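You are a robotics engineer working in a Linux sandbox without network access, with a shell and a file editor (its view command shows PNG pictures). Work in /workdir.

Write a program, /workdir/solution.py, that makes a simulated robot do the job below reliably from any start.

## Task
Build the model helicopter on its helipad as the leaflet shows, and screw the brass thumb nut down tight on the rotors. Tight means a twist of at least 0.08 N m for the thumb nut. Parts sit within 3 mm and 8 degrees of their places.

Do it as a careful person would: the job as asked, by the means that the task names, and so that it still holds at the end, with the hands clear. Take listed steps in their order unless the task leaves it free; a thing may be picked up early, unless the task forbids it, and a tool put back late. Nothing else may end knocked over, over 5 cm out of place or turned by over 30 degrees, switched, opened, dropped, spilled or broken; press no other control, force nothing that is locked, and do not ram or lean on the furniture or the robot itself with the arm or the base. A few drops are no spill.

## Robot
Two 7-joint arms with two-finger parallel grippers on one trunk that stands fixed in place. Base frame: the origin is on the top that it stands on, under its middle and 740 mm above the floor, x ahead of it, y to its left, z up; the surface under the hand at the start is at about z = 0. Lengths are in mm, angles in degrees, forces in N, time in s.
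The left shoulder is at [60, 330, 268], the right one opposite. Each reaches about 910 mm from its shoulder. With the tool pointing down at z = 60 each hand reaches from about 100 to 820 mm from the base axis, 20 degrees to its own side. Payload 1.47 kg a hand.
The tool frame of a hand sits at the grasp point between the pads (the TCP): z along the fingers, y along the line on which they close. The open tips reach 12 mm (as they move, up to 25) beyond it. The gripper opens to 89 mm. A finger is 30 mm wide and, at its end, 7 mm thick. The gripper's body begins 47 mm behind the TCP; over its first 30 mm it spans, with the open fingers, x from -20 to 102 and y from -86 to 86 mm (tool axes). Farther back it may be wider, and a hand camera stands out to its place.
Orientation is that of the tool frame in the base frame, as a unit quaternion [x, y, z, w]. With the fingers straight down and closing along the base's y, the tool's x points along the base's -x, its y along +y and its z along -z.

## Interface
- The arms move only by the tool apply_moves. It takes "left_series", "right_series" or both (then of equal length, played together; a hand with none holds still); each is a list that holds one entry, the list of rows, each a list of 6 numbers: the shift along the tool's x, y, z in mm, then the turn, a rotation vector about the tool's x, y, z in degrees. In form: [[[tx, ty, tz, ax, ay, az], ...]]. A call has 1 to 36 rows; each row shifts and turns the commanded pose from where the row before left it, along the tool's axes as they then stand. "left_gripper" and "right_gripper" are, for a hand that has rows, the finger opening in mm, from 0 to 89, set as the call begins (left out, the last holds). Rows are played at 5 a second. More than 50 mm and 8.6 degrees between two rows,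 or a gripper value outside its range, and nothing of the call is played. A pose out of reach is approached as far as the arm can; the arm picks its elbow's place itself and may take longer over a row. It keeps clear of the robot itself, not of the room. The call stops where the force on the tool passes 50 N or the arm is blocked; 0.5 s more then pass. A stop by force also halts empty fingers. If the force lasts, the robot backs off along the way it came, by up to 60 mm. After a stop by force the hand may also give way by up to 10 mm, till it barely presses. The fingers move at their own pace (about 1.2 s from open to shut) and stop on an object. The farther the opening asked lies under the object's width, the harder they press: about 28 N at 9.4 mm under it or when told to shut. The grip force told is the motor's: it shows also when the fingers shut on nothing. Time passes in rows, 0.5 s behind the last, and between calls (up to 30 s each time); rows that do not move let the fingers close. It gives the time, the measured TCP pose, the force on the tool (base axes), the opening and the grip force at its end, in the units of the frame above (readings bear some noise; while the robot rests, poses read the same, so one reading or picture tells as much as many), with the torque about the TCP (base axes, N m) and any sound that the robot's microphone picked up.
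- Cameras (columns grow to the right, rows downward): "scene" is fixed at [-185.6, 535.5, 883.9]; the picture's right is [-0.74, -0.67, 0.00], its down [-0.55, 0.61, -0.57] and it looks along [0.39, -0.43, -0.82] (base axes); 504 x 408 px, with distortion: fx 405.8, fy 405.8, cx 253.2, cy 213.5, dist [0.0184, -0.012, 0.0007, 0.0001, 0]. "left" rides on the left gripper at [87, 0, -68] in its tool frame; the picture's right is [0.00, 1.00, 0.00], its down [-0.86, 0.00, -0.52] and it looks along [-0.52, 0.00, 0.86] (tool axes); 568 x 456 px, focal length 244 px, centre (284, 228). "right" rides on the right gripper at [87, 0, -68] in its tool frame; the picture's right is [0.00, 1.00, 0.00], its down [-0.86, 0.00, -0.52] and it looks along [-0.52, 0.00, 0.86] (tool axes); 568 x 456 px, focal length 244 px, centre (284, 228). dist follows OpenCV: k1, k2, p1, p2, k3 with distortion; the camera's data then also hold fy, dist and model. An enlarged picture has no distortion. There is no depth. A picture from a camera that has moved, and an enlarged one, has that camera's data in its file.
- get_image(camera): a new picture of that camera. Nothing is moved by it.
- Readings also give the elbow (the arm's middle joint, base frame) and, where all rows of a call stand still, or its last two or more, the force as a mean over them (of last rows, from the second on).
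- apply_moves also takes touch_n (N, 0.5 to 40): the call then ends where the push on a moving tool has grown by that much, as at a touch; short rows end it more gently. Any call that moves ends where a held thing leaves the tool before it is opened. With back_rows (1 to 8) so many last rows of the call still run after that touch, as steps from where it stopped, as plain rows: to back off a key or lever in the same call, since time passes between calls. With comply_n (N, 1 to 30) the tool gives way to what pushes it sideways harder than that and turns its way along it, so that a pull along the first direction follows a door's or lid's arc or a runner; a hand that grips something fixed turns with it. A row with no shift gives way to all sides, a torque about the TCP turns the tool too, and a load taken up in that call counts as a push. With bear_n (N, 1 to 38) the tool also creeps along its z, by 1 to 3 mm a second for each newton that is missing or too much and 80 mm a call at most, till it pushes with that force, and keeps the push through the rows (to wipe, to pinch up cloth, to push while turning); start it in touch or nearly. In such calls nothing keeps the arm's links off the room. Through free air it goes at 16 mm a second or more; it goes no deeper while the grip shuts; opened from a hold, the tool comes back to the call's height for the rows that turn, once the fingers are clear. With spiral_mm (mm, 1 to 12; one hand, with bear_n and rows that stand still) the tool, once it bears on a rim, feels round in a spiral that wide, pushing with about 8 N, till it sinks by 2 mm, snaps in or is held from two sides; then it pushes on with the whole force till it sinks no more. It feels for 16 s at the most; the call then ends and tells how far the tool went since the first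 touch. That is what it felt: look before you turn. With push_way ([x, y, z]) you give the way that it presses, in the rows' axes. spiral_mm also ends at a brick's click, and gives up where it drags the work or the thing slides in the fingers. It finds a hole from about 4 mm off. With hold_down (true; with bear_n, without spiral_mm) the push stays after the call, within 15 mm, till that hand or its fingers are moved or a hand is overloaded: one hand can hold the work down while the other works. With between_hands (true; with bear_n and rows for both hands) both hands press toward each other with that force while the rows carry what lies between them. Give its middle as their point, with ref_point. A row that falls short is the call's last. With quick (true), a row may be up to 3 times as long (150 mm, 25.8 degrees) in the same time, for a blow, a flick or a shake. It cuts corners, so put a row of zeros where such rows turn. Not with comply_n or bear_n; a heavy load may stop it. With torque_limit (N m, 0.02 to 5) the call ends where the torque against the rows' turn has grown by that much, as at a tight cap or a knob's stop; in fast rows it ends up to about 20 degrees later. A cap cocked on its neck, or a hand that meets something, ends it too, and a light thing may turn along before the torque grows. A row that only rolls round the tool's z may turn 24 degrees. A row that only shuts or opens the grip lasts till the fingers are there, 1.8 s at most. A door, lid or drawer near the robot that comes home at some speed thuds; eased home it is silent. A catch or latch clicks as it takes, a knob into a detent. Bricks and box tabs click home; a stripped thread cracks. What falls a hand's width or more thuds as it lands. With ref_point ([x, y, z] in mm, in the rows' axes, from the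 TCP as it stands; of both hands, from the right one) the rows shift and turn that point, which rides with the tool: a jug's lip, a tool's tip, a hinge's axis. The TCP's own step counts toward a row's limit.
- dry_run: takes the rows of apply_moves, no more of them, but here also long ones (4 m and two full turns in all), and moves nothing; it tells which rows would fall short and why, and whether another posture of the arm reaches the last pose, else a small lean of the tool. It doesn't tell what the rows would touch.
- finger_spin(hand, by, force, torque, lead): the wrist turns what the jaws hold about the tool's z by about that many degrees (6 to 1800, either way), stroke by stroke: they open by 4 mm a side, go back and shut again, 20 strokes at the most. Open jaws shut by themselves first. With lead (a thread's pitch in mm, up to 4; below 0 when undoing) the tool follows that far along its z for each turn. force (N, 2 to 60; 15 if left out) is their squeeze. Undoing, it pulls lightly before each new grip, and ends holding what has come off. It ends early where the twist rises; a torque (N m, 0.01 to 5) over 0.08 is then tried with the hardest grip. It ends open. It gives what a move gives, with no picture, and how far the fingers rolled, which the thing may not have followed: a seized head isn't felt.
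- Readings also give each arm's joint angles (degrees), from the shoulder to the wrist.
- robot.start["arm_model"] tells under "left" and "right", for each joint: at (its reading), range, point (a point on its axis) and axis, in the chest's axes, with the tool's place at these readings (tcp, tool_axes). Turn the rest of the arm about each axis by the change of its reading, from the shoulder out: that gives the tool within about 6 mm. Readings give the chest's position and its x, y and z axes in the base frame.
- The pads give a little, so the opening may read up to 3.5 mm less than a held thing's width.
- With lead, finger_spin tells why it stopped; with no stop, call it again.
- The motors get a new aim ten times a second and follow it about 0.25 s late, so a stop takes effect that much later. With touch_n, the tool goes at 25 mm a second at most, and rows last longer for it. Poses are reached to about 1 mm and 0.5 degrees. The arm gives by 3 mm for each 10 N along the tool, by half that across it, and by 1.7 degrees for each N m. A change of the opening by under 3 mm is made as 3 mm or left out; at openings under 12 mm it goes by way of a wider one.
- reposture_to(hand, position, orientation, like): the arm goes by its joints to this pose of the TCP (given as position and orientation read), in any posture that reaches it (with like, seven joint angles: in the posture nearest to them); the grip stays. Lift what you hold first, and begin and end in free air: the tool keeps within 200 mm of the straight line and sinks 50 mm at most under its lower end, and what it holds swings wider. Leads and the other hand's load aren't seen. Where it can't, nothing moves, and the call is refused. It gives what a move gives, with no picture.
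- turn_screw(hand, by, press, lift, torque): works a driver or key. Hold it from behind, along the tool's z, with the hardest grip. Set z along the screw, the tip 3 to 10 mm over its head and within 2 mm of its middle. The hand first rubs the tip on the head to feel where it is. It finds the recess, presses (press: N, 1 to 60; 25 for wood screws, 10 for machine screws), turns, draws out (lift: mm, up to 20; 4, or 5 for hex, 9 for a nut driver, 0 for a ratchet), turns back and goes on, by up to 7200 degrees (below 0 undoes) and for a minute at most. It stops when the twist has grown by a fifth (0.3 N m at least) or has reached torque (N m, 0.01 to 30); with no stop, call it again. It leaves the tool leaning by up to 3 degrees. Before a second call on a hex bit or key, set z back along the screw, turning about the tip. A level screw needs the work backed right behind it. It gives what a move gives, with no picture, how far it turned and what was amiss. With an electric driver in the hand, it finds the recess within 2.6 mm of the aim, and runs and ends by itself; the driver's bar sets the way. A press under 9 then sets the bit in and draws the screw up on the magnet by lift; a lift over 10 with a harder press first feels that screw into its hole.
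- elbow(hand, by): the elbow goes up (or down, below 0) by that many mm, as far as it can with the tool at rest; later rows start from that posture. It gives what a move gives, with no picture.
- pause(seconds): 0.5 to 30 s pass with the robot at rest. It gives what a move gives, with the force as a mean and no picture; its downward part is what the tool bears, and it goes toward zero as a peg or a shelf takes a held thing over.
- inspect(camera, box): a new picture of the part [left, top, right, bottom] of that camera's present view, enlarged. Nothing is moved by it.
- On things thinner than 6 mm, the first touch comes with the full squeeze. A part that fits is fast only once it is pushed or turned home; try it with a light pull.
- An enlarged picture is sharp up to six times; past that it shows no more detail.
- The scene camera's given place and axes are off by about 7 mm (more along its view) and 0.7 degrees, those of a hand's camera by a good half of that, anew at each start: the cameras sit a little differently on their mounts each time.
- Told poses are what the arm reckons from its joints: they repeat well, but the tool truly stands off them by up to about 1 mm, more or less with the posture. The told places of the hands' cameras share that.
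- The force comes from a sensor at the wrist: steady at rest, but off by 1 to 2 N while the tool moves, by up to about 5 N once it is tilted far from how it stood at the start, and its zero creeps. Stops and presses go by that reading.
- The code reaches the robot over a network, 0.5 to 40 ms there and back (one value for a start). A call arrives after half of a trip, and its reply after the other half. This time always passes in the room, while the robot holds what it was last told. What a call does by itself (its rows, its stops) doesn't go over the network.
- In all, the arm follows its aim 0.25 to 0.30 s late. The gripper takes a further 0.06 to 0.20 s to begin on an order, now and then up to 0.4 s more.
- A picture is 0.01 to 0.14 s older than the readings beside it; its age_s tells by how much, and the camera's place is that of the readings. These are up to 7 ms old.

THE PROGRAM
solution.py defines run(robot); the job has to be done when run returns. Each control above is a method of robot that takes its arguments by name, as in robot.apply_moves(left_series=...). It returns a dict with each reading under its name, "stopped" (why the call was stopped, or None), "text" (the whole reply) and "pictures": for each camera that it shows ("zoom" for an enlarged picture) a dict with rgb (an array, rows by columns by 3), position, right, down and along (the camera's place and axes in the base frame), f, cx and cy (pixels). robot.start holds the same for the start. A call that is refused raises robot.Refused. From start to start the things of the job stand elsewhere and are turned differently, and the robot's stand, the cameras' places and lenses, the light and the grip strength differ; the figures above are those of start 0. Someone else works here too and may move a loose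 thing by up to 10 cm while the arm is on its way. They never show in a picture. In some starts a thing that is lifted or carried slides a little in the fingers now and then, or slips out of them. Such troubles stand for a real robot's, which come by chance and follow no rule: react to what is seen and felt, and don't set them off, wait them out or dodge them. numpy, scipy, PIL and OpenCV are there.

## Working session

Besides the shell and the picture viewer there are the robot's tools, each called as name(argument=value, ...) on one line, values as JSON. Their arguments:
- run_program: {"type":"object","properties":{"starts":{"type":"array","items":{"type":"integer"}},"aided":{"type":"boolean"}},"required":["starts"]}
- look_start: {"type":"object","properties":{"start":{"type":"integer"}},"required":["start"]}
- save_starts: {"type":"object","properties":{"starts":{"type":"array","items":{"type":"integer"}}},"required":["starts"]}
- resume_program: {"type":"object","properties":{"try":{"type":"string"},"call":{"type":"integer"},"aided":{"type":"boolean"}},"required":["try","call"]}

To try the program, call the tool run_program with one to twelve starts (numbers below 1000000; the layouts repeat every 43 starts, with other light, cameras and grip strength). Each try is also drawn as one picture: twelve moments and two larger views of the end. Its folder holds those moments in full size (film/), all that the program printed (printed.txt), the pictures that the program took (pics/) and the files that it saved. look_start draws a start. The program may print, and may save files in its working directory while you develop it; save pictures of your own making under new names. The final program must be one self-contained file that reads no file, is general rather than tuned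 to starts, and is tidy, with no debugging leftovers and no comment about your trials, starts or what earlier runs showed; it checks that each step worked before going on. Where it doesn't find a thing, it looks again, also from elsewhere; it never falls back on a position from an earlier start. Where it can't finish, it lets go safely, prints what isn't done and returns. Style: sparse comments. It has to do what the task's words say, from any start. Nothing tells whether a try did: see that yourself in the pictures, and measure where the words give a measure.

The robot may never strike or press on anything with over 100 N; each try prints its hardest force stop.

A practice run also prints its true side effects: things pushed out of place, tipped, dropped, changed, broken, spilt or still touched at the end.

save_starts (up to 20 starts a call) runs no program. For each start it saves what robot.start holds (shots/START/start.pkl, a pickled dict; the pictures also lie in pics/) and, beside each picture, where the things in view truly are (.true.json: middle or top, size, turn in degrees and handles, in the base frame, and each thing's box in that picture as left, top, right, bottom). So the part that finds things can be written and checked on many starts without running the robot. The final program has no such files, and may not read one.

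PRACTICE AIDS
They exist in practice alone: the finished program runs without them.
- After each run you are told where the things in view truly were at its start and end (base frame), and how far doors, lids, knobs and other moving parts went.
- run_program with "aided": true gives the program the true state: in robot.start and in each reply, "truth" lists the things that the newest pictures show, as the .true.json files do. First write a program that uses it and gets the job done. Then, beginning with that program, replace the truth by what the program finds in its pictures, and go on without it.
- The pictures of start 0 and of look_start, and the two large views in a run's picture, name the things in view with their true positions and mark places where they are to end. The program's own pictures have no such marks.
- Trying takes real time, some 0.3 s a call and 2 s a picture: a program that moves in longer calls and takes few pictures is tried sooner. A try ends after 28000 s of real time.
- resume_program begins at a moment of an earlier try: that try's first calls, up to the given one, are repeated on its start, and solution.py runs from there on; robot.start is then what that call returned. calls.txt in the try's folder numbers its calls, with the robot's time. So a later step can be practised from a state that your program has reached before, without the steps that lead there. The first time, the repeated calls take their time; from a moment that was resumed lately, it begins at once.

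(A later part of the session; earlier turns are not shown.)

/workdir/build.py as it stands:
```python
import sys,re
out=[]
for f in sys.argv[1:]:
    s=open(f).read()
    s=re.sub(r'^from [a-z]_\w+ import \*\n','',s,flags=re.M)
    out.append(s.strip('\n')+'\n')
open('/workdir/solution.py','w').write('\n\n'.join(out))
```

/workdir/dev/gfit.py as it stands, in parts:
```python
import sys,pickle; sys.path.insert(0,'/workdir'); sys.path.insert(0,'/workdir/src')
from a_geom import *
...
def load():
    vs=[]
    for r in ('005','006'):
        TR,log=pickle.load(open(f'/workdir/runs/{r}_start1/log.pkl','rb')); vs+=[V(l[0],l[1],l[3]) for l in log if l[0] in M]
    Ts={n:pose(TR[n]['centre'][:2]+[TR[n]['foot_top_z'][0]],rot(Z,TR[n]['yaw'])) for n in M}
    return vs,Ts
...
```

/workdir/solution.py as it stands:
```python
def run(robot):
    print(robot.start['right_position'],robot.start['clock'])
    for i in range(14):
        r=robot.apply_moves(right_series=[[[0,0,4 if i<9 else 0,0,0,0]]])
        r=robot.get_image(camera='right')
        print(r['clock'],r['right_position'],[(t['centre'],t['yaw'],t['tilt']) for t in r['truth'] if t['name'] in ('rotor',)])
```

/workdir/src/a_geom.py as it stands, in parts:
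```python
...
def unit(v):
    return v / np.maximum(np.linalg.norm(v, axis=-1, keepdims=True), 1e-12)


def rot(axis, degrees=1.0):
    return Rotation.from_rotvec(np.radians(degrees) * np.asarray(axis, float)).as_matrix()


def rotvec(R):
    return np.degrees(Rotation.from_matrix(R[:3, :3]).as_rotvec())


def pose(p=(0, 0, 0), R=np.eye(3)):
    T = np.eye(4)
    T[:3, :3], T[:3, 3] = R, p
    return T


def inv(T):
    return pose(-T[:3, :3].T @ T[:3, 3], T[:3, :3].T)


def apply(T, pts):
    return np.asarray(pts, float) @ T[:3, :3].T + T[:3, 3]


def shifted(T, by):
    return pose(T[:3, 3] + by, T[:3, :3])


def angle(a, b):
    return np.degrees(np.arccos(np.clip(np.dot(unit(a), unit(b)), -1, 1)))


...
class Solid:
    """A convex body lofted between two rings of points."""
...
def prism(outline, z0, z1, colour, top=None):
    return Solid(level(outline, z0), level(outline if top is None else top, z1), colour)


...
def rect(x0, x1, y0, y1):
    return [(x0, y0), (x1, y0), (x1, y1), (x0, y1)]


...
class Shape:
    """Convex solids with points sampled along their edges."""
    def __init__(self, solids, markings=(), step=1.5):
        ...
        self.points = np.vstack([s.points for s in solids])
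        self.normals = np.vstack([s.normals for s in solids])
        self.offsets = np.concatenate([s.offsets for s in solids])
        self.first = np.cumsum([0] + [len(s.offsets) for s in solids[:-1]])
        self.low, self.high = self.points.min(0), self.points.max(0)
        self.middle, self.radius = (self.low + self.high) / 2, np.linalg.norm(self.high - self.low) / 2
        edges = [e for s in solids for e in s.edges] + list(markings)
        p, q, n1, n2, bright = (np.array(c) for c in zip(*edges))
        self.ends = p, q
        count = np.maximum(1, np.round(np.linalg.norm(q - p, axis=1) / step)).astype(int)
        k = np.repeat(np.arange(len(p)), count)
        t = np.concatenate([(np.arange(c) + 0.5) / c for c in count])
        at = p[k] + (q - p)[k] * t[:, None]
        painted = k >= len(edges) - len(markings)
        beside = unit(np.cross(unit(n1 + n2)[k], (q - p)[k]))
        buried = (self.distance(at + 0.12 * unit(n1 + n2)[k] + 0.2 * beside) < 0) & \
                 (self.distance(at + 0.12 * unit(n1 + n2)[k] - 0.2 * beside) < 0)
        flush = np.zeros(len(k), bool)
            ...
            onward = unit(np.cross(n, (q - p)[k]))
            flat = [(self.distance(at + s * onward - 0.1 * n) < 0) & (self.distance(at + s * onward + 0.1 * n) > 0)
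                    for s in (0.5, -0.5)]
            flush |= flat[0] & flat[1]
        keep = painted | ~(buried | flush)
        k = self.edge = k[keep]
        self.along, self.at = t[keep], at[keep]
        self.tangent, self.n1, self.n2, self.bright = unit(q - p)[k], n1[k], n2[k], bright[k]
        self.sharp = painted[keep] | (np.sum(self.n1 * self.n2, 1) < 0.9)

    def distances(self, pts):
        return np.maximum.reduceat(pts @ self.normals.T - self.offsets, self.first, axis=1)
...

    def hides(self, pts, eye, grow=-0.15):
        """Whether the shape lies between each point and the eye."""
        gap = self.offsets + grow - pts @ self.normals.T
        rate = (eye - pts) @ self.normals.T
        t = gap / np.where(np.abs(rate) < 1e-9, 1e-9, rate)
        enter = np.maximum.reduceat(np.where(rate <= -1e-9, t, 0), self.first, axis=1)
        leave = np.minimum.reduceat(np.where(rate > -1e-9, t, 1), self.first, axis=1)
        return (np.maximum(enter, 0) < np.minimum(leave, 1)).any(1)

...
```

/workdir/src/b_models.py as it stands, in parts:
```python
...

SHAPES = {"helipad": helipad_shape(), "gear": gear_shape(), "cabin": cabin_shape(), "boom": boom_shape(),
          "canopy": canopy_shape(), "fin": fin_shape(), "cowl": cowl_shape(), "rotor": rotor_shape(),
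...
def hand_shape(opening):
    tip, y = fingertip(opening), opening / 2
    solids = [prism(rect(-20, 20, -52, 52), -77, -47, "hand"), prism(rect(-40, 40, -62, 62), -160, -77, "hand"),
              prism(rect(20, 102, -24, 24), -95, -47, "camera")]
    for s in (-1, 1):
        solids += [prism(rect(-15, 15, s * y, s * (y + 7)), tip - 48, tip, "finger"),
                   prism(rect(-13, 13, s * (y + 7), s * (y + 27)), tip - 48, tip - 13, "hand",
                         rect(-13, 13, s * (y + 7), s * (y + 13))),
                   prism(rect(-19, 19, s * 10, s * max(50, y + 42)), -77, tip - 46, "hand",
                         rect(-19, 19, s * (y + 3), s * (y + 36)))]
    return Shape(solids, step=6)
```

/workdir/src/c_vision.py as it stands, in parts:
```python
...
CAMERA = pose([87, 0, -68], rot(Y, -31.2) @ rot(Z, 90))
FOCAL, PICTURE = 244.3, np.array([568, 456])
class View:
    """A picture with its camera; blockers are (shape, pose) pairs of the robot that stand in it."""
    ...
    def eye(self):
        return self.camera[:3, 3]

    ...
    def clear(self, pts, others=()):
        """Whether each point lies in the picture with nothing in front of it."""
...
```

View /workdir/tmp/a.png

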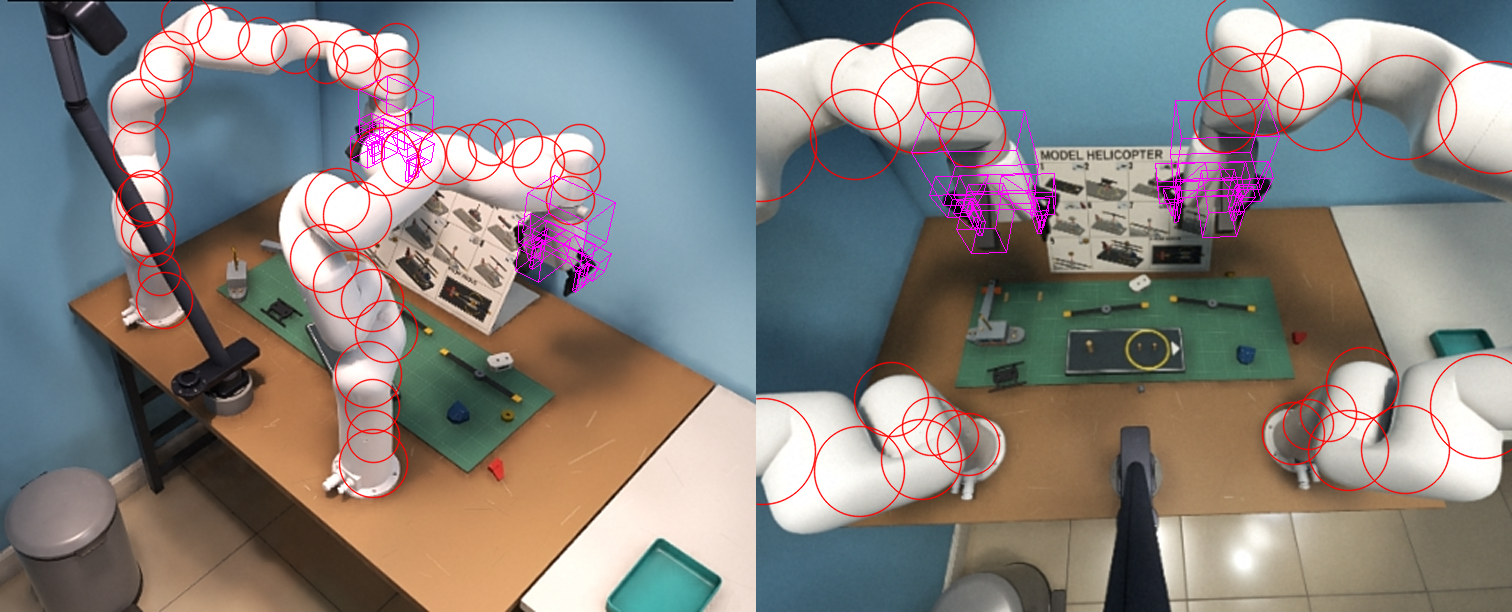

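```bash
cd /workdir && cat > src/d_arm.py <<'E'
from c_vision import *

DOWN = np.diag([-1.0, 1.0, -1.0])


class Trouble(Exception):
    """A step did not work."""


class Arm:
    """One arm: its kinematics, its latest readings, its camera and its moves."""

    def __init__(self, robot, side, readings):
        self.robot, self.side, self.readings = robot, side, readings
        model = robot.start["arm_model"][side]
        chest = pose(readings["chest position"], np.array(readings["chest axes"]).T)
        self.zero, self.range = np.array(model["at"]), np.array(model["range"])
        self.pivots, self.axes = apply(chest, model["point"]), unit(np.array(model["axis"]) @ chest[:3, :3].T)
        self.tip = chest @ pose(model["tcp"], Rotation.from_matrix(np.array(model["tool_axes"]).T).as_matrix())
        self.base, self.sign = self.pivots[0], self.axes[0, 2]
        self.aim, self.mount, self.load = self.tool, np.eye(4), None
        self.rest = np.array([25.0, -22, 0, 55, 0, 95, 0])

    def read(self, name):
        return np.array(self.readings[f"{self.side}_{name}"], float)

    @property
    def tool(self):
        return pose(self.read("position"), Rotation.from_quat(self.read("orientation")).as_matrix())

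    @property
    def joints(self):
        return self.read("joint angles")

    @property
    def width(self):
        return float(self.read("gripper_width"))

    def forward(self, q):
        """The tool pose and each joint's pivot and axis."""
        turns = Rotation.from_rotvec(self.axes * np.radians(q - self.zero)[:, None]).as_matrix()
        R, t, pivots, axes = np.eye(3), np.zeros(3), [], []
        for turn, p, a in zip(turns, self.pivots, self.axes):
            pivots.append(R @ p + t)
            axes.append(R @ a)
            R = R @ turn
            t = pivots[-1] - R @ p
        return pose(t, R) @ self.tip, np.array(pivots), np.array(axes)

    def balls(self, q):
        """Rows of x, y, z, radius that cover the arm: 9 up to the elbow, 9 to the wrist, the rest for the hand."""
        T, (shoulder, _, upper, elbow, _, wrist, _), axes = self.forward(q)
        fore = axes[4] * np.sign(axes[4] @ (wrist - elbow))
        out = [(shoulder - Z * h, r) for h, r in ((255, 64), (180, 48), (100, 48))]
        out += [(shoulder + (upper - shoulder) * t + axes[1] * self.sign * o, r) for t, o, r in
                ((0, -20, 54), (0, 85, 52), (0.25, 88, 50), (0.47, 80, 50), (0.5, 10, 52), (0.75, 0, 52))]
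        out += [(elbow - axes[3] * self.sign * o, 48) for o in (0, 70)]
        out += [(wrist - fore * d - axes[j] * self.sign * o, r) for d, j, o, r in
                ((312, 3, 65, 48), (242, 3, 20, 48), (172, 3, 0, 45), (112, 5, 20, 45), (57, 5, 60, 38),
                 (0, 5, 65, 40), (0, 5, 0, 42))]
        out += [(apply(T, p), r) for p, r in (((0, 0, -255), 42), ((0, 0, -205), 42), ((0, 0, -155), 42),
                                              ((0, 0, -105), 45), ((0, 42, -60), 32), ((0, -42, -60), 32),
                                              ((0, 0, -5), 35), ((85, 0, -82), 26), ((60, 0, -125), 20))]
        return np.array([(*p, r) for p, r in out])

    def solve(self, T, seed, held=None):
        """Joint angles near the seed for a tool pose, one joint being held as it is, or None."""
        q, free = np.array(seed, float), [j for j in range(7) if j != held]
        for _ in range(20):
            now, pivots, axes = self.forward(q)
            error = np.r_[(T[:3, 3] - now[:3, 3]) / 300, np.radians(rotvec(T[:3, :3] @ now[:3, :3].T))]
            if np.abs(error).max() < 1e-3:
                q = (q + 180) % 360 - 180
                within = np.all((q > self.range[:, 0] + 8) & (q < self.range[:, 1] - 8)) and 30 < q[3] < 169
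                return q if within else None
            J = np.c_[np.cross(axes, now[:3, 3] - pivots) / 300, axes].T[:, free]
            step = np.degrees(J.T @ np.linalg.solve(J @ J.T + 3e-4 * np.eye(6), error))
            q[free] += step * min(1, 30 / np.abs(step[:-1]).max())
        return None

    def postures(self, T):
        """Elbow-up postures for a tool pose; those with the wrist flipped, which reach nearer, come last."""
        wrist = T[:3, 3] - 247 * T[:3, 2] - self.base
        bearing = self.sign * np.degrees(np.arctan2(wrist[1], wrist[0]))
        seeds = [(2, [0, -15, 0, 125, 0, 70]), (2, [-35, -15, 35, 125, 20, 70]), (2, [35, -15, -35, 125, -20, 70]),
                 (4, [-50, -15, 50, 140, -158, -40]), (4, [50, -15, -50, 140, 158, -40])]
        for held, seed in seeds if np.linalg.norm(wrist) < 720 else ():
            seed = np.r_[seed, 0] + np.eye(7)[0] * bearing
            twist = self.forward(seed)[0][:3, :3].T @ T[:3, :3]
            roll = np.degrees(np.arctan2(twist[1, 0] - twist[0, 1], twist[0, 0] + twist[1, 1]))
            seed[6] = roll * np.sign(self.axes[6] @ self.tip[:3, 2])
            q = self.solve(T, seed, held)
            if q is not None and abs(q[2]) > 90:
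                q[:3] = (q[0] % 360 - 180, -q[1], q[2] % 360 - 180)
            if q is not None and abs(q[0]) < 150 and self.forward(q)[1][3, 2] > 300:
                yield q

    def call(self, name, **arguments):
        reply = getattr(self.robot, name)(**arguments)
        self.readings.update(reply)
        return reply

    def rows(self, goal, step):
        start = self.aim
        shift, turn = goal[:3, 3] - start[:3, 3], rotvec(start[:3, :3].T @ goal[:3, :3])
        n = int(max(1, np.ceil(np.linalg.norm(shift) / step), np.ceil(np.linalg.norm(turn) / min(8, step))))
        return [np.r_[(start[:3, :3] @ rot(turn, i / n)).T @ shift / n, turn / n].tolist() for i in range(n)]

    def play(self, rows, opening=None, **options):
        if opening is not None:
            options[f"{self.side}_gripper"] = float(np.clip(opening, 0, 89))
        return self.call("apply_moves", **{f"{self.side}_series": [rows]}, **options)

    def move(self, goal, step=30, **options):
        """Moves in a straight line; returns why it was stopped, or None."""
        rows = self.rows(goal, step)
        for i in range(0, len(rows), 36):
            stopped = self.play(rows[i:i + 36], **options)["stopped"]
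            if stopped:
                self.aim = self.tool
                return stopped
        self.aim = goal
        return None

    def grip(self, opening):
        self.play([[0.0] * 6], opening)

    def swing(self, q, goal=None):
        """Turns the joints evenly to q, in shorter stretches where the robot refuses a long one."""
        start, done = self.joints, 0
        span = np.abs(q - start)[:6].max()
        step = 1 / np.ceil(span / 50 + 1e-6)
        while done < 0.999:
            share = min(1, done + step)
            like = start + (q - start) * share
            T = goal if share > 0.999 and goal is not None else self.forward(like)[0]
            try:
                reply = self.call("reposture_to", hand=self.side, position=T[:3, 3].tolist(), like=like.tolist(),
                                  orientation=Rotation.from_matrix(T[:3, :3]).as_quat().tolist())
            except self.robot.Refused as refusal:
                step /= 2
                if step * span < 4:
                    raise Trouble(f"the {self.side} arm finds no way") from refusal
                continue
            self.aim, done = self.tool if reply["stopped"] else T, share
            if reply["stopped"]:
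                raise Trouble(f"the {self.side} arm was stopped: {reply['stopped']}")

    def picture(self, centre, half_width):
        """An enlarged picture round a pixel."""
        half = PICTURE / PICTURE[0] * np.clip(half_width, PICTURE[0] / 12, PICTURE[0] / 2)
        centre = np.clip(centre, half, PICTURE - half)
        box = np.round(np.r_[centre - half, centre + half]).astype(int).tolist()
        return self.robot.inspect(camera=self.side, box=box)["pictures"]["zoom"]

    def view(self, picture):
        return View(picture, self.mount, [(hand_shape(round(self.width)), self.tool)])

    def look(self, pts, border=15):
        """An enlarged view of some points."""
        q = apply(inv(self.tool @ CAMERA @ self.mount), pts)
        q = q[q[:, 2] > 20]
        if not len(q):
            raise Trouble("nothing to see from here")
        u = np.clip(q[:, :2] / q[:, 2:] * FOCAL + PICTURE / 2, 0, PICTURE)
        half = (u.max(0) - u.min(0)) / 2 + border * FOCAL / q[:, 2].mean()
        return self.view(self.picture((u.max(0) + u.min(0)) / 2, np.max(half * PICTURE[0] / PICTURE)))

    def panorama(self):
        """The part of the camera's field that the hand leaves free, enlarged tile by tile."""
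        scale, size = 3, (3 * 568, 3 * 296)
        whole = dict(f=FOCAL * scale, cx=284 * scale, cy=228 * scale, rgb=np.zeros((*size[::-1], 3), np.uint8))
        for centre in itertools.product((95, 284, 473), (76, 222)):
            tile = self.picture(centre, 97)
            k = whole["f"] / tile["f"]
            M = np.array([[k, 0, whole["cx"] - 0.5 - k * (tile["cx"] - 0.5)],
                          [0, k, whole["cy"] - 0.5 - k * (tile["cy"] - 0.5)]])
            cv2.warpAffine(tile["rgb"], M, size, whole["rgb"], borderMode=cv2.BORDER_TRANSPARENT)
        return self.view({**tile, **whole})
E
cat > dev/fake.py <<'E'
import pickle,sys,numpy as np
class Rb:
    class Refused(Exception): pass
    def __init__(s,n): s.start=pickle.load(open(f'/workdir/shots/{n}/start.pkl','rb'))
E
python3 - <<'E'
import sys; sys.path[:0]=['src','dev']
from d_arm import *
from fake import *
np.set_printoptions(suppress=True,linewidth=150)
def gap(a,b): return (np.linalg.norm(a[:,None,:3]-b[None,:,:3],axis=2)-a[:,None,3]-b[None,:,3])
for s in (1,5):
  rb=Rb(s); L,R=Arm(rb,'left',rb.start),Arm(rb,'right',rb.start)
  for a in (L,R):
    T,p,ax=a.forward(np.array([0,0,0,90,0,90,0.])); print(a.side,a.sign,T.round(1)[:3].tolist(),ax.round(1).tolist())
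    T,p,ax=a.forward(a.rest); print(T.round(2)[:3].tolist(),p[[3,5]].round())
q=next(R.postures(pose([330,-620,330],rot(Z,180)@DOWN))); bR=R.balls(q)
for x,y in ((224,-281),(214,-284)):
    b=L.balls(next(L.postures(pose([x,y,100],rot(Z,180)@DOWN)))); g=gap(b,bR); print(g.min(),np.unravel_index(g.argmin(),g.shape))
for a,q in ((R,[-55,-33,35,153,-158,-57,-104]),(L,[-53,-36,41,136,-156,-74,65]),(L,[-79,-11,83,152,-158,-31,75]),(R,[-114,-11,117,148,-158,-28,6]),(L,[5,-8,0,165,0,24,91])):
    b=a.balls(np.array(q,float)); g=gap(b[:9],b[14:]); g2=gap(b[11:15],b[21:]); print(q,g.min().round(),np.unravel_index(g.argmin(),g.shape),g2.min().round())
E
```

```text
left -1.0 [[1.0, 0.0, -0.0, 531.0], [0.0, -1.0, 0.0, 330.5], [-0.0, -0.0, -1.0, 391.8]] [[0.0, 0.0, -1.0], [-0.0, 1.0, 0.0], [-0.0, -0.0, -1.0], [-0.0, 1.0, -0.0], [-1.0, -0.0, 0.0], [-0.0, 1.0, 0.0], [0.0, -0.0, 1.0]]
[[0.56, -0.42, 0.71, 333.5], [-0.26, -0.91, -0.33, 202.81], [0.79, 0.0, -0.62, 796.89]] [[  5. 356. 559.]
 [115. 305. 889.]]
right 1.0 [[1.0, 0.0, -0.0, 531.1], [0.0, -1.0, -0.0, -329.6], [-0.0, 0.0, -1.0, 391.9]] [[0.0, 0.0, 1.0], [-0.0, 1.0, 0.0], [-0.0, 0.0, 1.0], [-0.0, 1.0, 0.0], [1.0, 0.0, -0.0], [-0.0, 1.0, -0.0], [-0.0, -0.0, -1.0]]
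[[0.56, 0.42, 0.71, 333.44], [0.26, -0.91, 0.33, -202.17], [0.79, 0.0, -0.62, 796.87]] [[   5. -356.  559.]
 [ 115. -304.  889.]]
left -1.0 [[1.0, 0.0, -0.0, 531.0], [0.0, -1.0, -0.0, 330.1], [-0.0, 0.0, -1.0, 391.7]] [[0.0, 0.0, -1.0], [-0.0, 1.0, 0.0], [-0.0, -0.0, -1.0], [-0.0, 1.0, -0.0], [-1.0, -0.0, 0.0], [-0.0, 1.0, 0.0], [0.0, 0.0, 1.0]]
[[0.56, -0.42, 0.71, 333.5], [-0.26, -0.91, -0.33, 202.48], [0.79, 0.0, -0.62, 796.75]] [[  5. 356. 559.]
 [115. 304. 889.]]
right 1.0 [[1.0, 0.0, -0.0, 531.3], [0.0, -1.0, -0.0, -329.8], [-0.0, 0.0, -1.0, 391.8]] [[0.0, 0.0, 1.0], [-0.0, 1.0, 0.0], [0.0, 0.0, 1.0], [-0.0, 1.0, 0.0], [1.0, 0.0, -0.0], [-0.0, 1.0, -0.0], [-0.0, -0.0, -1.0]]
[[0.56, 0.42, 0.71, 333.64], [0.26, -0.91, 0.33, -202.42], [0.79, 0.0, -0.62, 796.82]] [[   5. -356.  559.]
 [ 115. -305.  889.]]
8.745328427462852 (np.int64(20), np.int64(4))
-0.7916867139511936 (np.int64(20), np.int64(4))
[-55, -33, 35, 153, -158, -57, -104] 3.0 (np.int64(4), np.int64(8)) 114.0
[-53, -36, 41, 136, -156, -74, 65] 22.0 (np.int64(4), np.int64(8)) 87.0
[-79, -11, 83, 152, -158, -31, 75] 33.0 (np.int64(4), np.int64(5)) 149.0
[-114, -11, 117, 148, -158, -28, 6] 72.0 (np.int64(5), np.int64(4)) 153.0
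[5, -8, 0, 165, 0, 24, 91] 101.0 (np.int64(7), np.int64(0)) 183.0
```

```bash
cd /workdir && python3 - <<'E'
s=open('src/a_geom.py').read()
s=s.replace('''        self.sharp = painted[keep] | (np.sum(self.n1 * self.n2, 1) < 0.9)
''','''        self.sharp = painted[keep] | (np.sum(self.n1 * self.n2, 1) < 0.9)
        self.probes = np.vstack([self.points, self.at[np.unique(np.round(self.at / 3), axis=0, return_index=True)[1]]])
''')
s=s.replace('''        self.ends = p, q
''','''        self.ends = p, q  #DEV
''')
s=s.replace('''    def hides(self''','''    def least_distance(self, pts, enough):
        near = pts[np.maximum(self.low - pts, pts - self.high).max(1) < enough]
        return min(enough, self.distance(near).min()) if len(near) else enough

    def hides(self''')
s+='''

def gap(shape, T, others, enough=30):
    """The least distance from a shape at a pose to other (shape, pose) pairs, as far as it is under enough."""
    for other, P in others:
        if np.linalg.norm(apply(P, other.middle) - apply(T, shape.middle)) < shape.radius + other.radius + enough:
            between = inv(P) @ T
            enough = other.least_distance(apply(between, shape.probes), enough)
            enough = shape.least_distance(apply(inv(between), other.probes), enough)
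    return enough
'''
open('src/a_geom.py','w').write(s)
s=open('src/b_models.py').read()
s=s.replace('''SHAPES = {"helipad"''','''def leaflet_shape():
    """A tent of card; the origin lies at the middle of its printed face's lower edge."""
    outline = [(0, 0), (193, 0), (135, 265)]
    return Shape([Solid([(x, -210, z) for x, z in outline], [(x, 210, z) for x, z in outline], "white")], step=6)


def slab(x0, x1, y0, y1, z0, z1, step):
    return Shape([prism(rect(x0, x1, y0, y1), z0, z1, "room")], step=step)


TABLE = slab(-300, 1200, -1200, 1200, -400, 0, 1000), np.eye(4)
TRUNK = slab(-300, 75, -55, 55, 0, 130, 20), np.eye(4)
SHAPES = {"board": slab(-140, 140, -380, 380, 0, 8, 3), "leaflet": leaflet_shape(),
          "helipad"''')
s=s.replace('prism(rect(20, 102, -24, 24), -95, -47, "camera")','prism(rect(68, 102, -24, 24), -98, -55, "camera")')
open('src/b_models.py','w').write(s)
s=open('build.py').read()
s=s.replace("    out.append","    s=re.sub(r'^.*#DEV\\n','',s,flags=re.M) if '--final' in sys.argv else s\n    out.append").replace("in sys.argv[1:]:","in [a for a in sys.argv[1:] if a[0]!='-']:")
open('build.py','w').write(s)
E
cat > src/e_room.py <<'E'
from d_arm import *


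def ball_gap(a, b):
    return (np.linalg.norm(a[:, None, :3] - b[:, :3], axis=2) - a[:, None, 3] - b[:, 3]).min()


def sighting(point, distance, yaw, lean, aside=0):
    """A tool pose from which the camera has the point in the field that the hand leaves free."""
    R = rot(Z, yaw) @ rot(Y, lean) @ DOWN
    return pose(point - R @ (rot(X, aside) @ rot(Y, -15) @ Z * distance + CAMERA[:3, 3]), R)


class Room:
    """What stands where, and how the arms get about without meeting it."""

    def __init__(self, robot):
        readings = dict(robot.start)
        self.arms = [Arm(robot, side, readings) for side in ("left", "right")]
        self.things = {}
        self.wall = 500
        self.floor = 140

    def other(self, arm):
        return self.arms[arm is self.arms[0]]

    def standing(self, *without):
        return [thing for name, thing in self.things.items() if name not in without]

    def obstacles(self, *without):
        return [TABLE, TRUNK] + self.standing(*without)

    def arm_gap(self, arm, q, idle=None):
        """The room to spare round the arm; the other one is taken to be at rest unless its joints are given."""
        other, balls = self.other(arm), arm.balls(q)
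        gaps = [ball_gap(balls[9:], other.balls(other.rest if idle is None else idle)) - 15,
                ball_gap(balls[:9], balls[15:]) - 15, ball_gap(balls[11:15], balls[23:]) - 15,
                self.wall - np.max(balls[3:, 1] + balls[3:, 3])]
        for shape, T in self.obstacles():
            gaps.append(np.min(shape.distance(apply(inv(T), balls[9:21, :3])) - balls[9:21, 3]) - 15)
        return min(gaps)

    def posture(self, arm, T, near=None):
        """A clear posture for a tool pose, or None; with near, one that follows on from those joint angles."""
        options = arm.postures(T) if near is None else (arm.solve(T, near, held) for held in (2, None))
        return next((q for q in options if q is not None and self.arm_gap(arm, q) > 0), None)

    def hand_gap(self, T, opening, load, enough=30):
        """The room to spare round a hand and its load on their way through the air."""
        bodies = [(hand_shape(round(opening)), T)] + ([(load[0], T @ load[1])] if load else [])
        return min(min(gap(shape, P, self.obstacles(), enough), apply(P, shape.points)[:, 2].min() - self.floor + 20)
                   for shape, P in bodies)

    def spare(self, arm, q):
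        return min(self.arm_gap(arm, q, self.other(arm).joints) + 20,
                   self.hand_gap(arm.forward(q)[0], arm.width, arm.load))

    def travel(self, arm, q, goal=None):
        """Takes the arm to a posture by the most direct way that is clear."""
        def lifted(joints, by):
            T = shifted(arm.forward(joints)[0], Z * by)
            return arm.solve(T, joints)

        def tightest(legs):
            for a, b in zip(legs, legs[1:]):
                for share in np.linspace(0, 1, int(np.abs(b - a).max() / 6) + 3)[1:]:
                    yield self.spare(arm, a + (b - a) * share)

        start = arm.joints
        needed = min(18, self.spare(arm, start) - 2, self.spare(arm, q) - 2)
        middle = np.r_[(start[0] + q[0]) / 2, -25, 0, 105, 0, 100, (start[6] + q[6]) / 2]
        ways = [[]]
        for by in (70, 160):
            up, down = lifted(start, by), lifted(q, by)
            ways += [[down], [up], [up, down]]
        ways += [[middle], [up, middle], [middle, down], [up, middle, down], [arm.rest], [up, arm.rest, down]]
        for way in ways:
            if all(via is not None for via in way) and all(room >= needed for room in tightest([start, *way, q])):
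                for via in way:
                    arm.swing(via)
                arm.swing(q, goal)
                return
        raise Trouble(f"no clear way for the {arm.side} arm")

    def retire(self, arm):
        if np.abs(arm.joints - arm.rest)[[1, 3]].max() > 8:
            self.travel(arm, arm.rest)

    def go(self, arm, T, q):
        self.retire(self.other(arm))
        self.travel(arm, q, T)

    def in_sight(self, arm, q, pts, without):
        """The share of the points that no arm or thing hides from the camera."""
        eye = apply(arm.forward(q)[0], CAMERA[:3, 3])
        balls = np.vstack([arm.balls(q)[:18], self.other(arm).balls(self.other(arm).rest)])
        t = np.clip((balls[:, :3] - eye) @ (pts - eye).T / np.sum((pts - eye) ** 2, 1), 0, 1)
        hidden = (np.linalg.norm(eye + t[..., None] * (pts - eye) - balls[:, None, :3], axis=2) < balls[:, 3:]).any(0)
        for shape, T in self.standing("board", *without):
            hidden |= shape.hides(apply(inv(T), pts), apply(inv(T), eye))
        return 1 - hidden.mean()

    def observe(self, pts, name=None, earlier=(), arms=None, leans=(15, 0, -12, 35), yaws=range(0, 360, 45)):
        """A view of some points, taken from a direction well apart from those of the earlier views."""
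        middle = (pts.min(0) + pts.max(0)) / 2
        distance = np.clip(2 * np.linalg.norm(pts - middle, axis=1).max(), 225, 330)
        options = []
        for arm, yaw, lean, aside in itertools.product(arms or self.arms, yaws, leans, (0, -22, 22)):
            T = sighting(middle, distance, yaw, lean, aside)
            apart = min([angle(apply(T, CAMERA[:3, 3]) - middle, view.eye - middle) for view in earlier] + [38])
            way = np.linalg.norm(T[:3, 3] - arm.tool[:3, 3]) + np.linalg.norm(rotvec(arm.tool.T @ T))
            options.append((way + 25 * (38 - apart) + 2 * abs(aside) + 2 * abs(lean - 8), len(options), arm, T))
        found = []
        for cost, index, arm, T in sorted(options):
            if found and cost > min(found)[0] or len(found) > 15:
                break
            q = self.posture(arm, T) if self.hand_gap(T, arm.width, arm.load) > 20 else None
            if q is not None:
                cost += 300 * (q[5] < 0) + 1500 * (1 - self.in_sight(arm, q, pts[::len(pts) // 40 + 1], [name]))
                found.append((cost + 0.5 * np.abs(q - arm.joints).max(), index, arm, T, q))
        for _, _, arm, T, q in sorted(found):
            try:
                self.go(arm, T, q)
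                return arm.look(pts, 25)
            except Trouble:
                continue
        raise Trouble("no place to look from")
E
cat > dev/x1.py <<'E'
import pickle,time
NAMES={'helipad':'helipad','gear':'landing gear','cabin':'cabin','boom':'tail boom','canopy':'canopy','fin':'tail fin','cowl':'engine cowl','rotor':'rotor','rotor2':'rotor2','spacer':'rotor spacer','nut':'thumb nut'}
def truth(rs):
    d={}
    for r in rs:
      for t in r.get('truth',[]):
        n=t['name']
        if n=='rotor' and n in d and np.linalg.norm(np.subtract(d[n]['centre'],t['centre']))>5: n+='2'
        d[n]=t
    return d
def tpose(t,kind):
    sh=SHAPES[kind.rstrip('2')]
    return pose(t['centre'][:2]+[t['centre'][2]-sh.middle[2]],rot(Z,t['yaw']))
def pack(a,v): return dict(side=a.side,tool=a.tool,width=a.width,pic=dict(rgb=v.rgb,f=v.f,cx=v.centre[0]+.5,cy=v.centre[1]+.5,position=v.told[:3,3],right=v.told[:3,0],down=v.told[:3,1],along=v.told[:3,2]))
E
cat > t4.py <<'E'
CLOSE=True
def run(robot):
    room=Room(robot); L,R=room.arms; log={'pano':[],'cal':[],'close':{}}; rs=[robot.start]
    room.things['leaflet']=SHAPES['leaflet'],pose([435,0,0])
    for a,s in ((L,1),(R,-1)):
        T=sighting(np.array([320,s*230,0.]),460,180,15); room.go(a,T,room.posture(a,T))
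        log['pano'].append(pack(a,a.panorama())); rs.append(robot.get_image(camera=a.side)); log['plain '+a.side]=rs[-1]['pictures'][a.side]
    Tr=log['truth']=truth(rs); pickle.dump(log,open('log.pkl','wb'))
    print('clock',L.readings['clock'])
    if not CLOSE: return
    t=Tr['helicopter leaflet']; room.things['leaflet']=SHAPES['leaflet'],pose(t['centre'][:2]+[0],rot(Z,t['yaw']+90))@pose([-96.5,0,0])
    room.wall=Tr['helicopter project board']['centre'][1]+600
    for k,n in NAMES.items():
        if n in Tr: room.things[k]=SHAPES[k.rstrip('2')],tpose(Tr[n],k)
    sh,P=room.things['helipad']; pts=apply(P,sh.points)
    for a in (R,L):
        for yaws,leans in (((180,),(0,)),((45,90),(30,)),((270,315),(30,)),((135,225),(-15,))):
            try: log['cal'].append(pack(a,room.observe(pts,'helipad',arms=[a],yaws=yaws,leans=leans)))
            except Trouble as e: print('cal',a.side,yaws,e)
    print('clock',L.readings['clock'])
    for k in sorted([k for k in NAMES if k in room.things and k!='helipad'],key=lambda k:-room.things[k][1][1,3]):
        sh,P=room.things[k]; vs=[]; log['close'][k]=[]
        for i in range(2):
            t0=time.process_time()
            try: vs.append(room.observe(apply(P,sh.points),k,vs))
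            except Trouble as e: print(k,e); continue
            a=min(room.arms,key=lambda a:np.linalg.norm(a.tool[:3,3]-vs[-1].eye)); log['close'][k].append(pack(a,vs[-1]))
            print(k,a.side,a.joints.round(),round(a.readings['clock']),'cpu',round(time.process_time()-t0,1))
    log['truth end']=truth([robot.get_image(camera='scene')])
    pickle.dump(log,open('log.pkl','wb'))
E
python3 build.py src/a_geom.py src/b_models.py src/c_vision.py src/d_arm.py src/e_room.py dev/x1.py t4.py && time python3 solution.py
```

```text
real	0m0.680s
user	0m0.840s
sys	0m0.136s
```

run_program(starts=[5], aided=true)

```text
start 5: the program crashed; ended at 4 s after 2 calls; force stops 0; side effects: none; picture: runs/022_start5/film.png
truly, at the start (base frame, mm): helipad middle [267.0, 18.0, 37.0], turned -90.0 degrees; landing gear middle [216.0, 285.0, 16.0], turned -76.0 degrees; cabin middle [316.0, 320.0, 63.0], turned -90.0 degrees; canopy middle [246.0, -257.0, 21.0], turned 164.0 degrees; tail boom middle [419.0, 356.0, 20.0], turned 177.0 degrees; tail fin middle [295.0, -398.0, 6.0], turned 173.0 degrees; engine cowl middle [454.0, -22.0, 16.0], turned 124.0 degrees; rotor middle [381.0, 63.0, 15.0], turned -84.0 degrees; rotor middle [389.0, -199.0, 15.0], turned -100.0 degrees; rotor spacer middle [178.0, -16.0, 7.0], turned -79.0 degrees; thumb nut middle [481.0, -259.0, 10.0], turned 55.0 degrees; helicopter leaflet middle [600.0, 0.0, 133.0], turned -91.0 degrees; helicopter project board middle [335.0, 18.0, 6.0], turned -90.0 degrees
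truly, at the end (base frame, mm): helipad middle [267.0, 18.0, 37.0], turned -90.0 degrees; landing gear middle [216.0, 285.0, 16.0], turned -76.0 degrees; cabin middle [316.0, 320.0, 63.0], turned -90.0 degrees; canopy middle [246.0, -257.0, 21.0], turned 164.0 degrees; tail boom middle [419.0, 356.0, 20.0], turned 177.0 degrees; tail fin middle [295.0, -398.0, 6.0], turned 173.0 degrees; engine cowl middle [454.0, -22.0, 16.0], turned 124.0 degrees; rotor middle [381.0, 63.0, 15.0], turned -84.0 degrees; rotor middle [389.0, -199.0, 15.0], turned -100.0 degrees; rotor spacer middle [178.0, -16.0, 7.0], turned -79.0 degrees; thumb nut middle [481.0, -259.0, 10.0], turned 55.0 degrees; helicopter project board middle [335.0, 18.0, 6.0], turned -90.0 degrees; helicopter leaflet middle [600.0, 0.0, 133.0], turned -91.0 degrees
Traceback (most recent call last):
  File "solution.py", line 781, in run
    T=sighting(np.array([320,s*230,0.]),460,180,15); room.go(a,T,room.posture(a,T))
                                                     ~~~~~~~^^^^^^^^^^^^^^^^^^^^^^^
  File "solution.py", line 721, in go
    self.travel(arm, q, T)
    ~~~~~~~~~~~^^^^^^^^^^^
  File "solution.py", line 700, in travel
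    needed = min(18, self.spare(arm, start) - 2, self.spare(arm, q) - 2)
                                                 ~~~~~~~~~~^^^^^^^^
  File "solution.py", line 685, in spare
    return min(self.arm_gap(arm, q, self.other(arm).joints) + 20,
               ~~~~~~~~~~~~^^^^^^^^^^^^^^^^^^^^^^^^^^^^^^^^
  File "solution.py", line 665, in arm_gap
    other, balls = self.other(arm), arm.balls(q)
                                    ~~~~~~~~~^^^
  File "solution.py", line 504, in balls
    T, (shoulder, _, upper, elbow, _, wrist, _), axes = self.forward(q)
                                                        ~~~~~~~~~~~~^^^
  File "solution.py", line 493, in forward
    turns = Rotation.from_rotvec(self.axes * np.radians(q - self.zero)[:, None]).as_matrix()
                                                        ~~^~~~~~~~~~~
TypeError: unsupported operand type(s) for -: 'NoneType' and 'float'
```

```bash
cd /workdir && cat > dev/fake.py <<'E'
import pickle,sys,json,numpy as np
sys.path[:0]=['/workdir/src','/workdir/dev']
from d_arm import *
class Rb:
    class Refused(Exception): pass
    def __init__(s,n):
        s.start=pickle.load(open(f'/workdir/shots/{n}/start.pkl','rb')); s.rd=dict(s.start); s.n=0
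        s.start['truth']=[t for c in ('scene','left','right') for t in json.load(open(f'/workdir/shots/{n}/pics/000_{c}.true.json'))['things']]
        s.arms={k:Arm(s,k,s.rd) for k in ('left','right')}
    def put(s,side,q,T,dt):
        s.rd.update({f'{side}_joint angles':list(q),f'{side}_position':T[:3,3].tolist(),f'{side}_orientation':Rotation.from_matrix(T[:3,:3]).as_quat().tolist(),'stopped':None}); s.rd['clock']+=dt; s.n+=1
        return dict(s.rd)
    def reposture_to(s,hand,position,orientation,like):
        return s.put(hand,like,pose(position,Rotation.from_quat(orientation).as_matrix()),.7+np.abs(s.arms[hand].joints-like).max()/50)
    def apply_moves(s,**k):
        side='left' if 'left_series' in k else 'right'; a=s.arms[side]; T=a.tool; q=a.joints
        for r in k[side+'_series'][0]:
            T=T@pose(r[:3],rot(r[3:])); q2=a.solve(T,q); q=q if q2 is None else q2
        if side+'_gripper' in k: s.rd[side+'_gripper_width']=k[side+'_gripper']
        return s.put(side,q,T,.5+.2*len(k[side+'_series'][0]))
    def inspect(s,camera,box):
        C=s.arms[camera].tool@CAMERA; k=568/(box[2]-box[0])
        p=dict(rgb=np.zeros((456,568,3),np.uint8),f=FOCAL*k,cx=(284-box[0])*k,cy=(228-box[1])*k,position=C[:3,3],right=C[:3,0],down=C[:3,1],along=C[:3,2])
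        return dict(pictures={'zoom':p,camera:p})
    def get_image(s,camera): return s.inspect(camera if camera!='scene' else 'left',[0,0,568,456])|({'pictures':{'scene':0}} if camera=='scene' else {})
E
python3 - <<'E'
import sys; sys.path[:0]=['src','dev']
from e_room import *
from fake import *
np.set_printoptions(suppress=True,linewidth=150)
rb=Rb(5); room=Room(rb); L,R=room.arms
T=sighting(np.array([320,230,0.]),460,180,15); print(T.round(2))
for q in L.postures(T):
    b=L.balls(q); print(q.round(),ball_gap(b[9:],R.balls(R.rest)),ball_gap(b[:9],b[15:]),ball_gap(b[11:15],b[23:]),np.max(b[3:,1]+b[3:,3]))
E
```

```text
[[  0.97  -0.     0.26 253.56]
 [ -0.    -1.    -0.   230.  ]
 [  0.26   0.    -0.97 371.8 ]
 [  0.     0.     0.     1.  ]]
[ 38. -62.   0. 141.  -9.  89.  37.] 400.875313428999 151.10471884717583 172.92375453231668 575.0511259396466
[  73.  -34.  -17.  122.  158.  -83. -121.] 330.1401476903567 141.22826187269675 101.92530001726354 533.564743360077
```

```bash
cd /workdir && sed -i 's/\[320,s\*230,0.\]),460,180,15)/[320,s*170,0.]),470,0,15)/' t4.py && cat > dev/off.py <<'E'
import sys,os; sys.path[:0]=['/workdir','/workdir/dev']
import fake,solution,time
os.chdir('/workdir/tmp')
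for n in sys.argv[1:]:
    rb=fake.Rb(int(n)); t=time.time(); solution.run(rb); print('start',n,'calls',rb.n,'clock',rb.rd['clock'],'cpu',time.time()-t)
E
python3 build.py src/a_geom.py src/b_models.py src/c_vision.py src/d_arm.py src/e_room.py dev/x1.py t4.py && python3 dev/off.py 5 6
```

```text
clock 13.165230096754756
clock 49.421312920297666
boom left [ 11. -33.   0. 162. -18.  44.  68.] 51 cpu 0.1
boom left [-13. -32.   0. 158.  14.  57.  69.] 53 cpu 0.1
cabin left [ -9. -43.   0. 155.  13.  70.  77.] 54 cpu 0.0
cabin left [-42. -72.  35. 162.  40.  76. 147.] 56 cpu 0.1
gear left [-40. -73.  35. 166.  36.  96.  13.] 60 cpu 0.2
gear left [ 23. -55.   0. 167.  -5.  79. -21.] 62 cpu 0.1
rotor left [ 39. -11.   0. 140.  -0.  51.  -6.] 64 cpu 0.0
rotor left [ 36. -10.   0. 141.  14.  43. 116.] 67 cpu 0.1
spacer left [ 69. -23.   0. 155.   7.  37. 154.] 69 cpu 0.0
spacer left [ 65. -11.   0. 140.  13.  57.  57.] 71 cpu 0.1
cowl left [ 44.  11.   0. 114.  -0.  55.  44.] 72 cpu 0.0
cowl left [ 47.  15.   0. 109. -14.  57. -81.] 76 cpu 0.1
rotor2 left [ 56.  32.   0.  84.  -0.  64. -79.] 77 cpu 0.0
rotor2 left [54. 40.  0. 69. 10. 78. 52.] 80 cpu 0.1
canopy left [68. 36.  0. 75. 12. 73. 64.] 81 cpu 0.0
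canopy left [ 74.  45.   0.  59.  -3.  88. -16.] 83 cpu 0.1
nut left [ 53.  57.   0.  42.   0.  81. -37.] 85 cpu 0.0
nut left [  36.   51.   35.   62.  -33.   63. -156.] 89 cpu 0.1
fin right [-54. -62.  35. 167.  32.  72. -46.] 97 cpu 0.1
fin right [-63. -58.  35. 166.  44.  72.  77.] 102 cpu 0.1
start 5 calls 47 clock 101.59783643634005 cpu 2.089024066925049
clock 13.356984026696875
clock 52.45280788739693
boom left [ 27. -11.   0. 140. -16.  58. 126.] 54 cpu 0.0
boom left [ 19. -38.   0. 165.   8.  42. 149.] 55 cpu 0.1
cabin left [ 30. -30.   0. 147.  -4.  77. 167.] 57 cpu 0.0
cabin left [  5. -42.   0. 158.  13.  64.  90.] 59 cpu 0.1
gear left [  8. -51.  35. 163.  42.  63. 103.] 60 cpu 0.0
gear left [ 44. -26.   0. 151.   9.  64.  39.] 62 cpu 0.1
spacer left [ 38.  11.   0. 116.  -0.  53.  38.] 64 cpu 0.0
spacer left [ 41.  14.   0. 112. -15.  54. -85.] 68 cpu 0.1
rotor left [ 45.  17.   0. 105.  -0.  57. -90.] 69 cpu 0.0
rotor left [44. 24.  0. 94.  9. 71. 41.] 72 cpu 0.1
rotor2 left [ 62.  54.   0.  50.   6.  66. 150.] 75 cpu 0.1
rotor2 left [  65.   53.    0.   52.   -4.   64. -159.] 82 cpu 0.1
cowl right [ -1. -16.   0. 144.  -0.  52.  -1.] 90 cpu 0.2
cowl right [ -5. -16.   0. 146.  14.  43. 120.] 93 cpu 0.1
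canopy right [  9. -26.   0. 153. -10.  66. 148.] 94 cpu 0.0
canopy right [-15. -26.   0. 154.  14.  56.  67.] 97 cpu 0.1
nut right [-17. -31.   0. 156.  -0.  55.  73.] 98 cpu 0.0
nut right [-14. -23.   0. 150. -12.  61. -53.] 102 cpu 0.1
fin right [-36. -42.   0. 164. -14.  60. -73.] 103 cpu 0.0
fin right [-46. -30.   0. 155.  -0.  67.  -1.] 105 cpu 0.1
start 6 calls 46 clock 104.78573554981399 cpu 1.990372657775879
```

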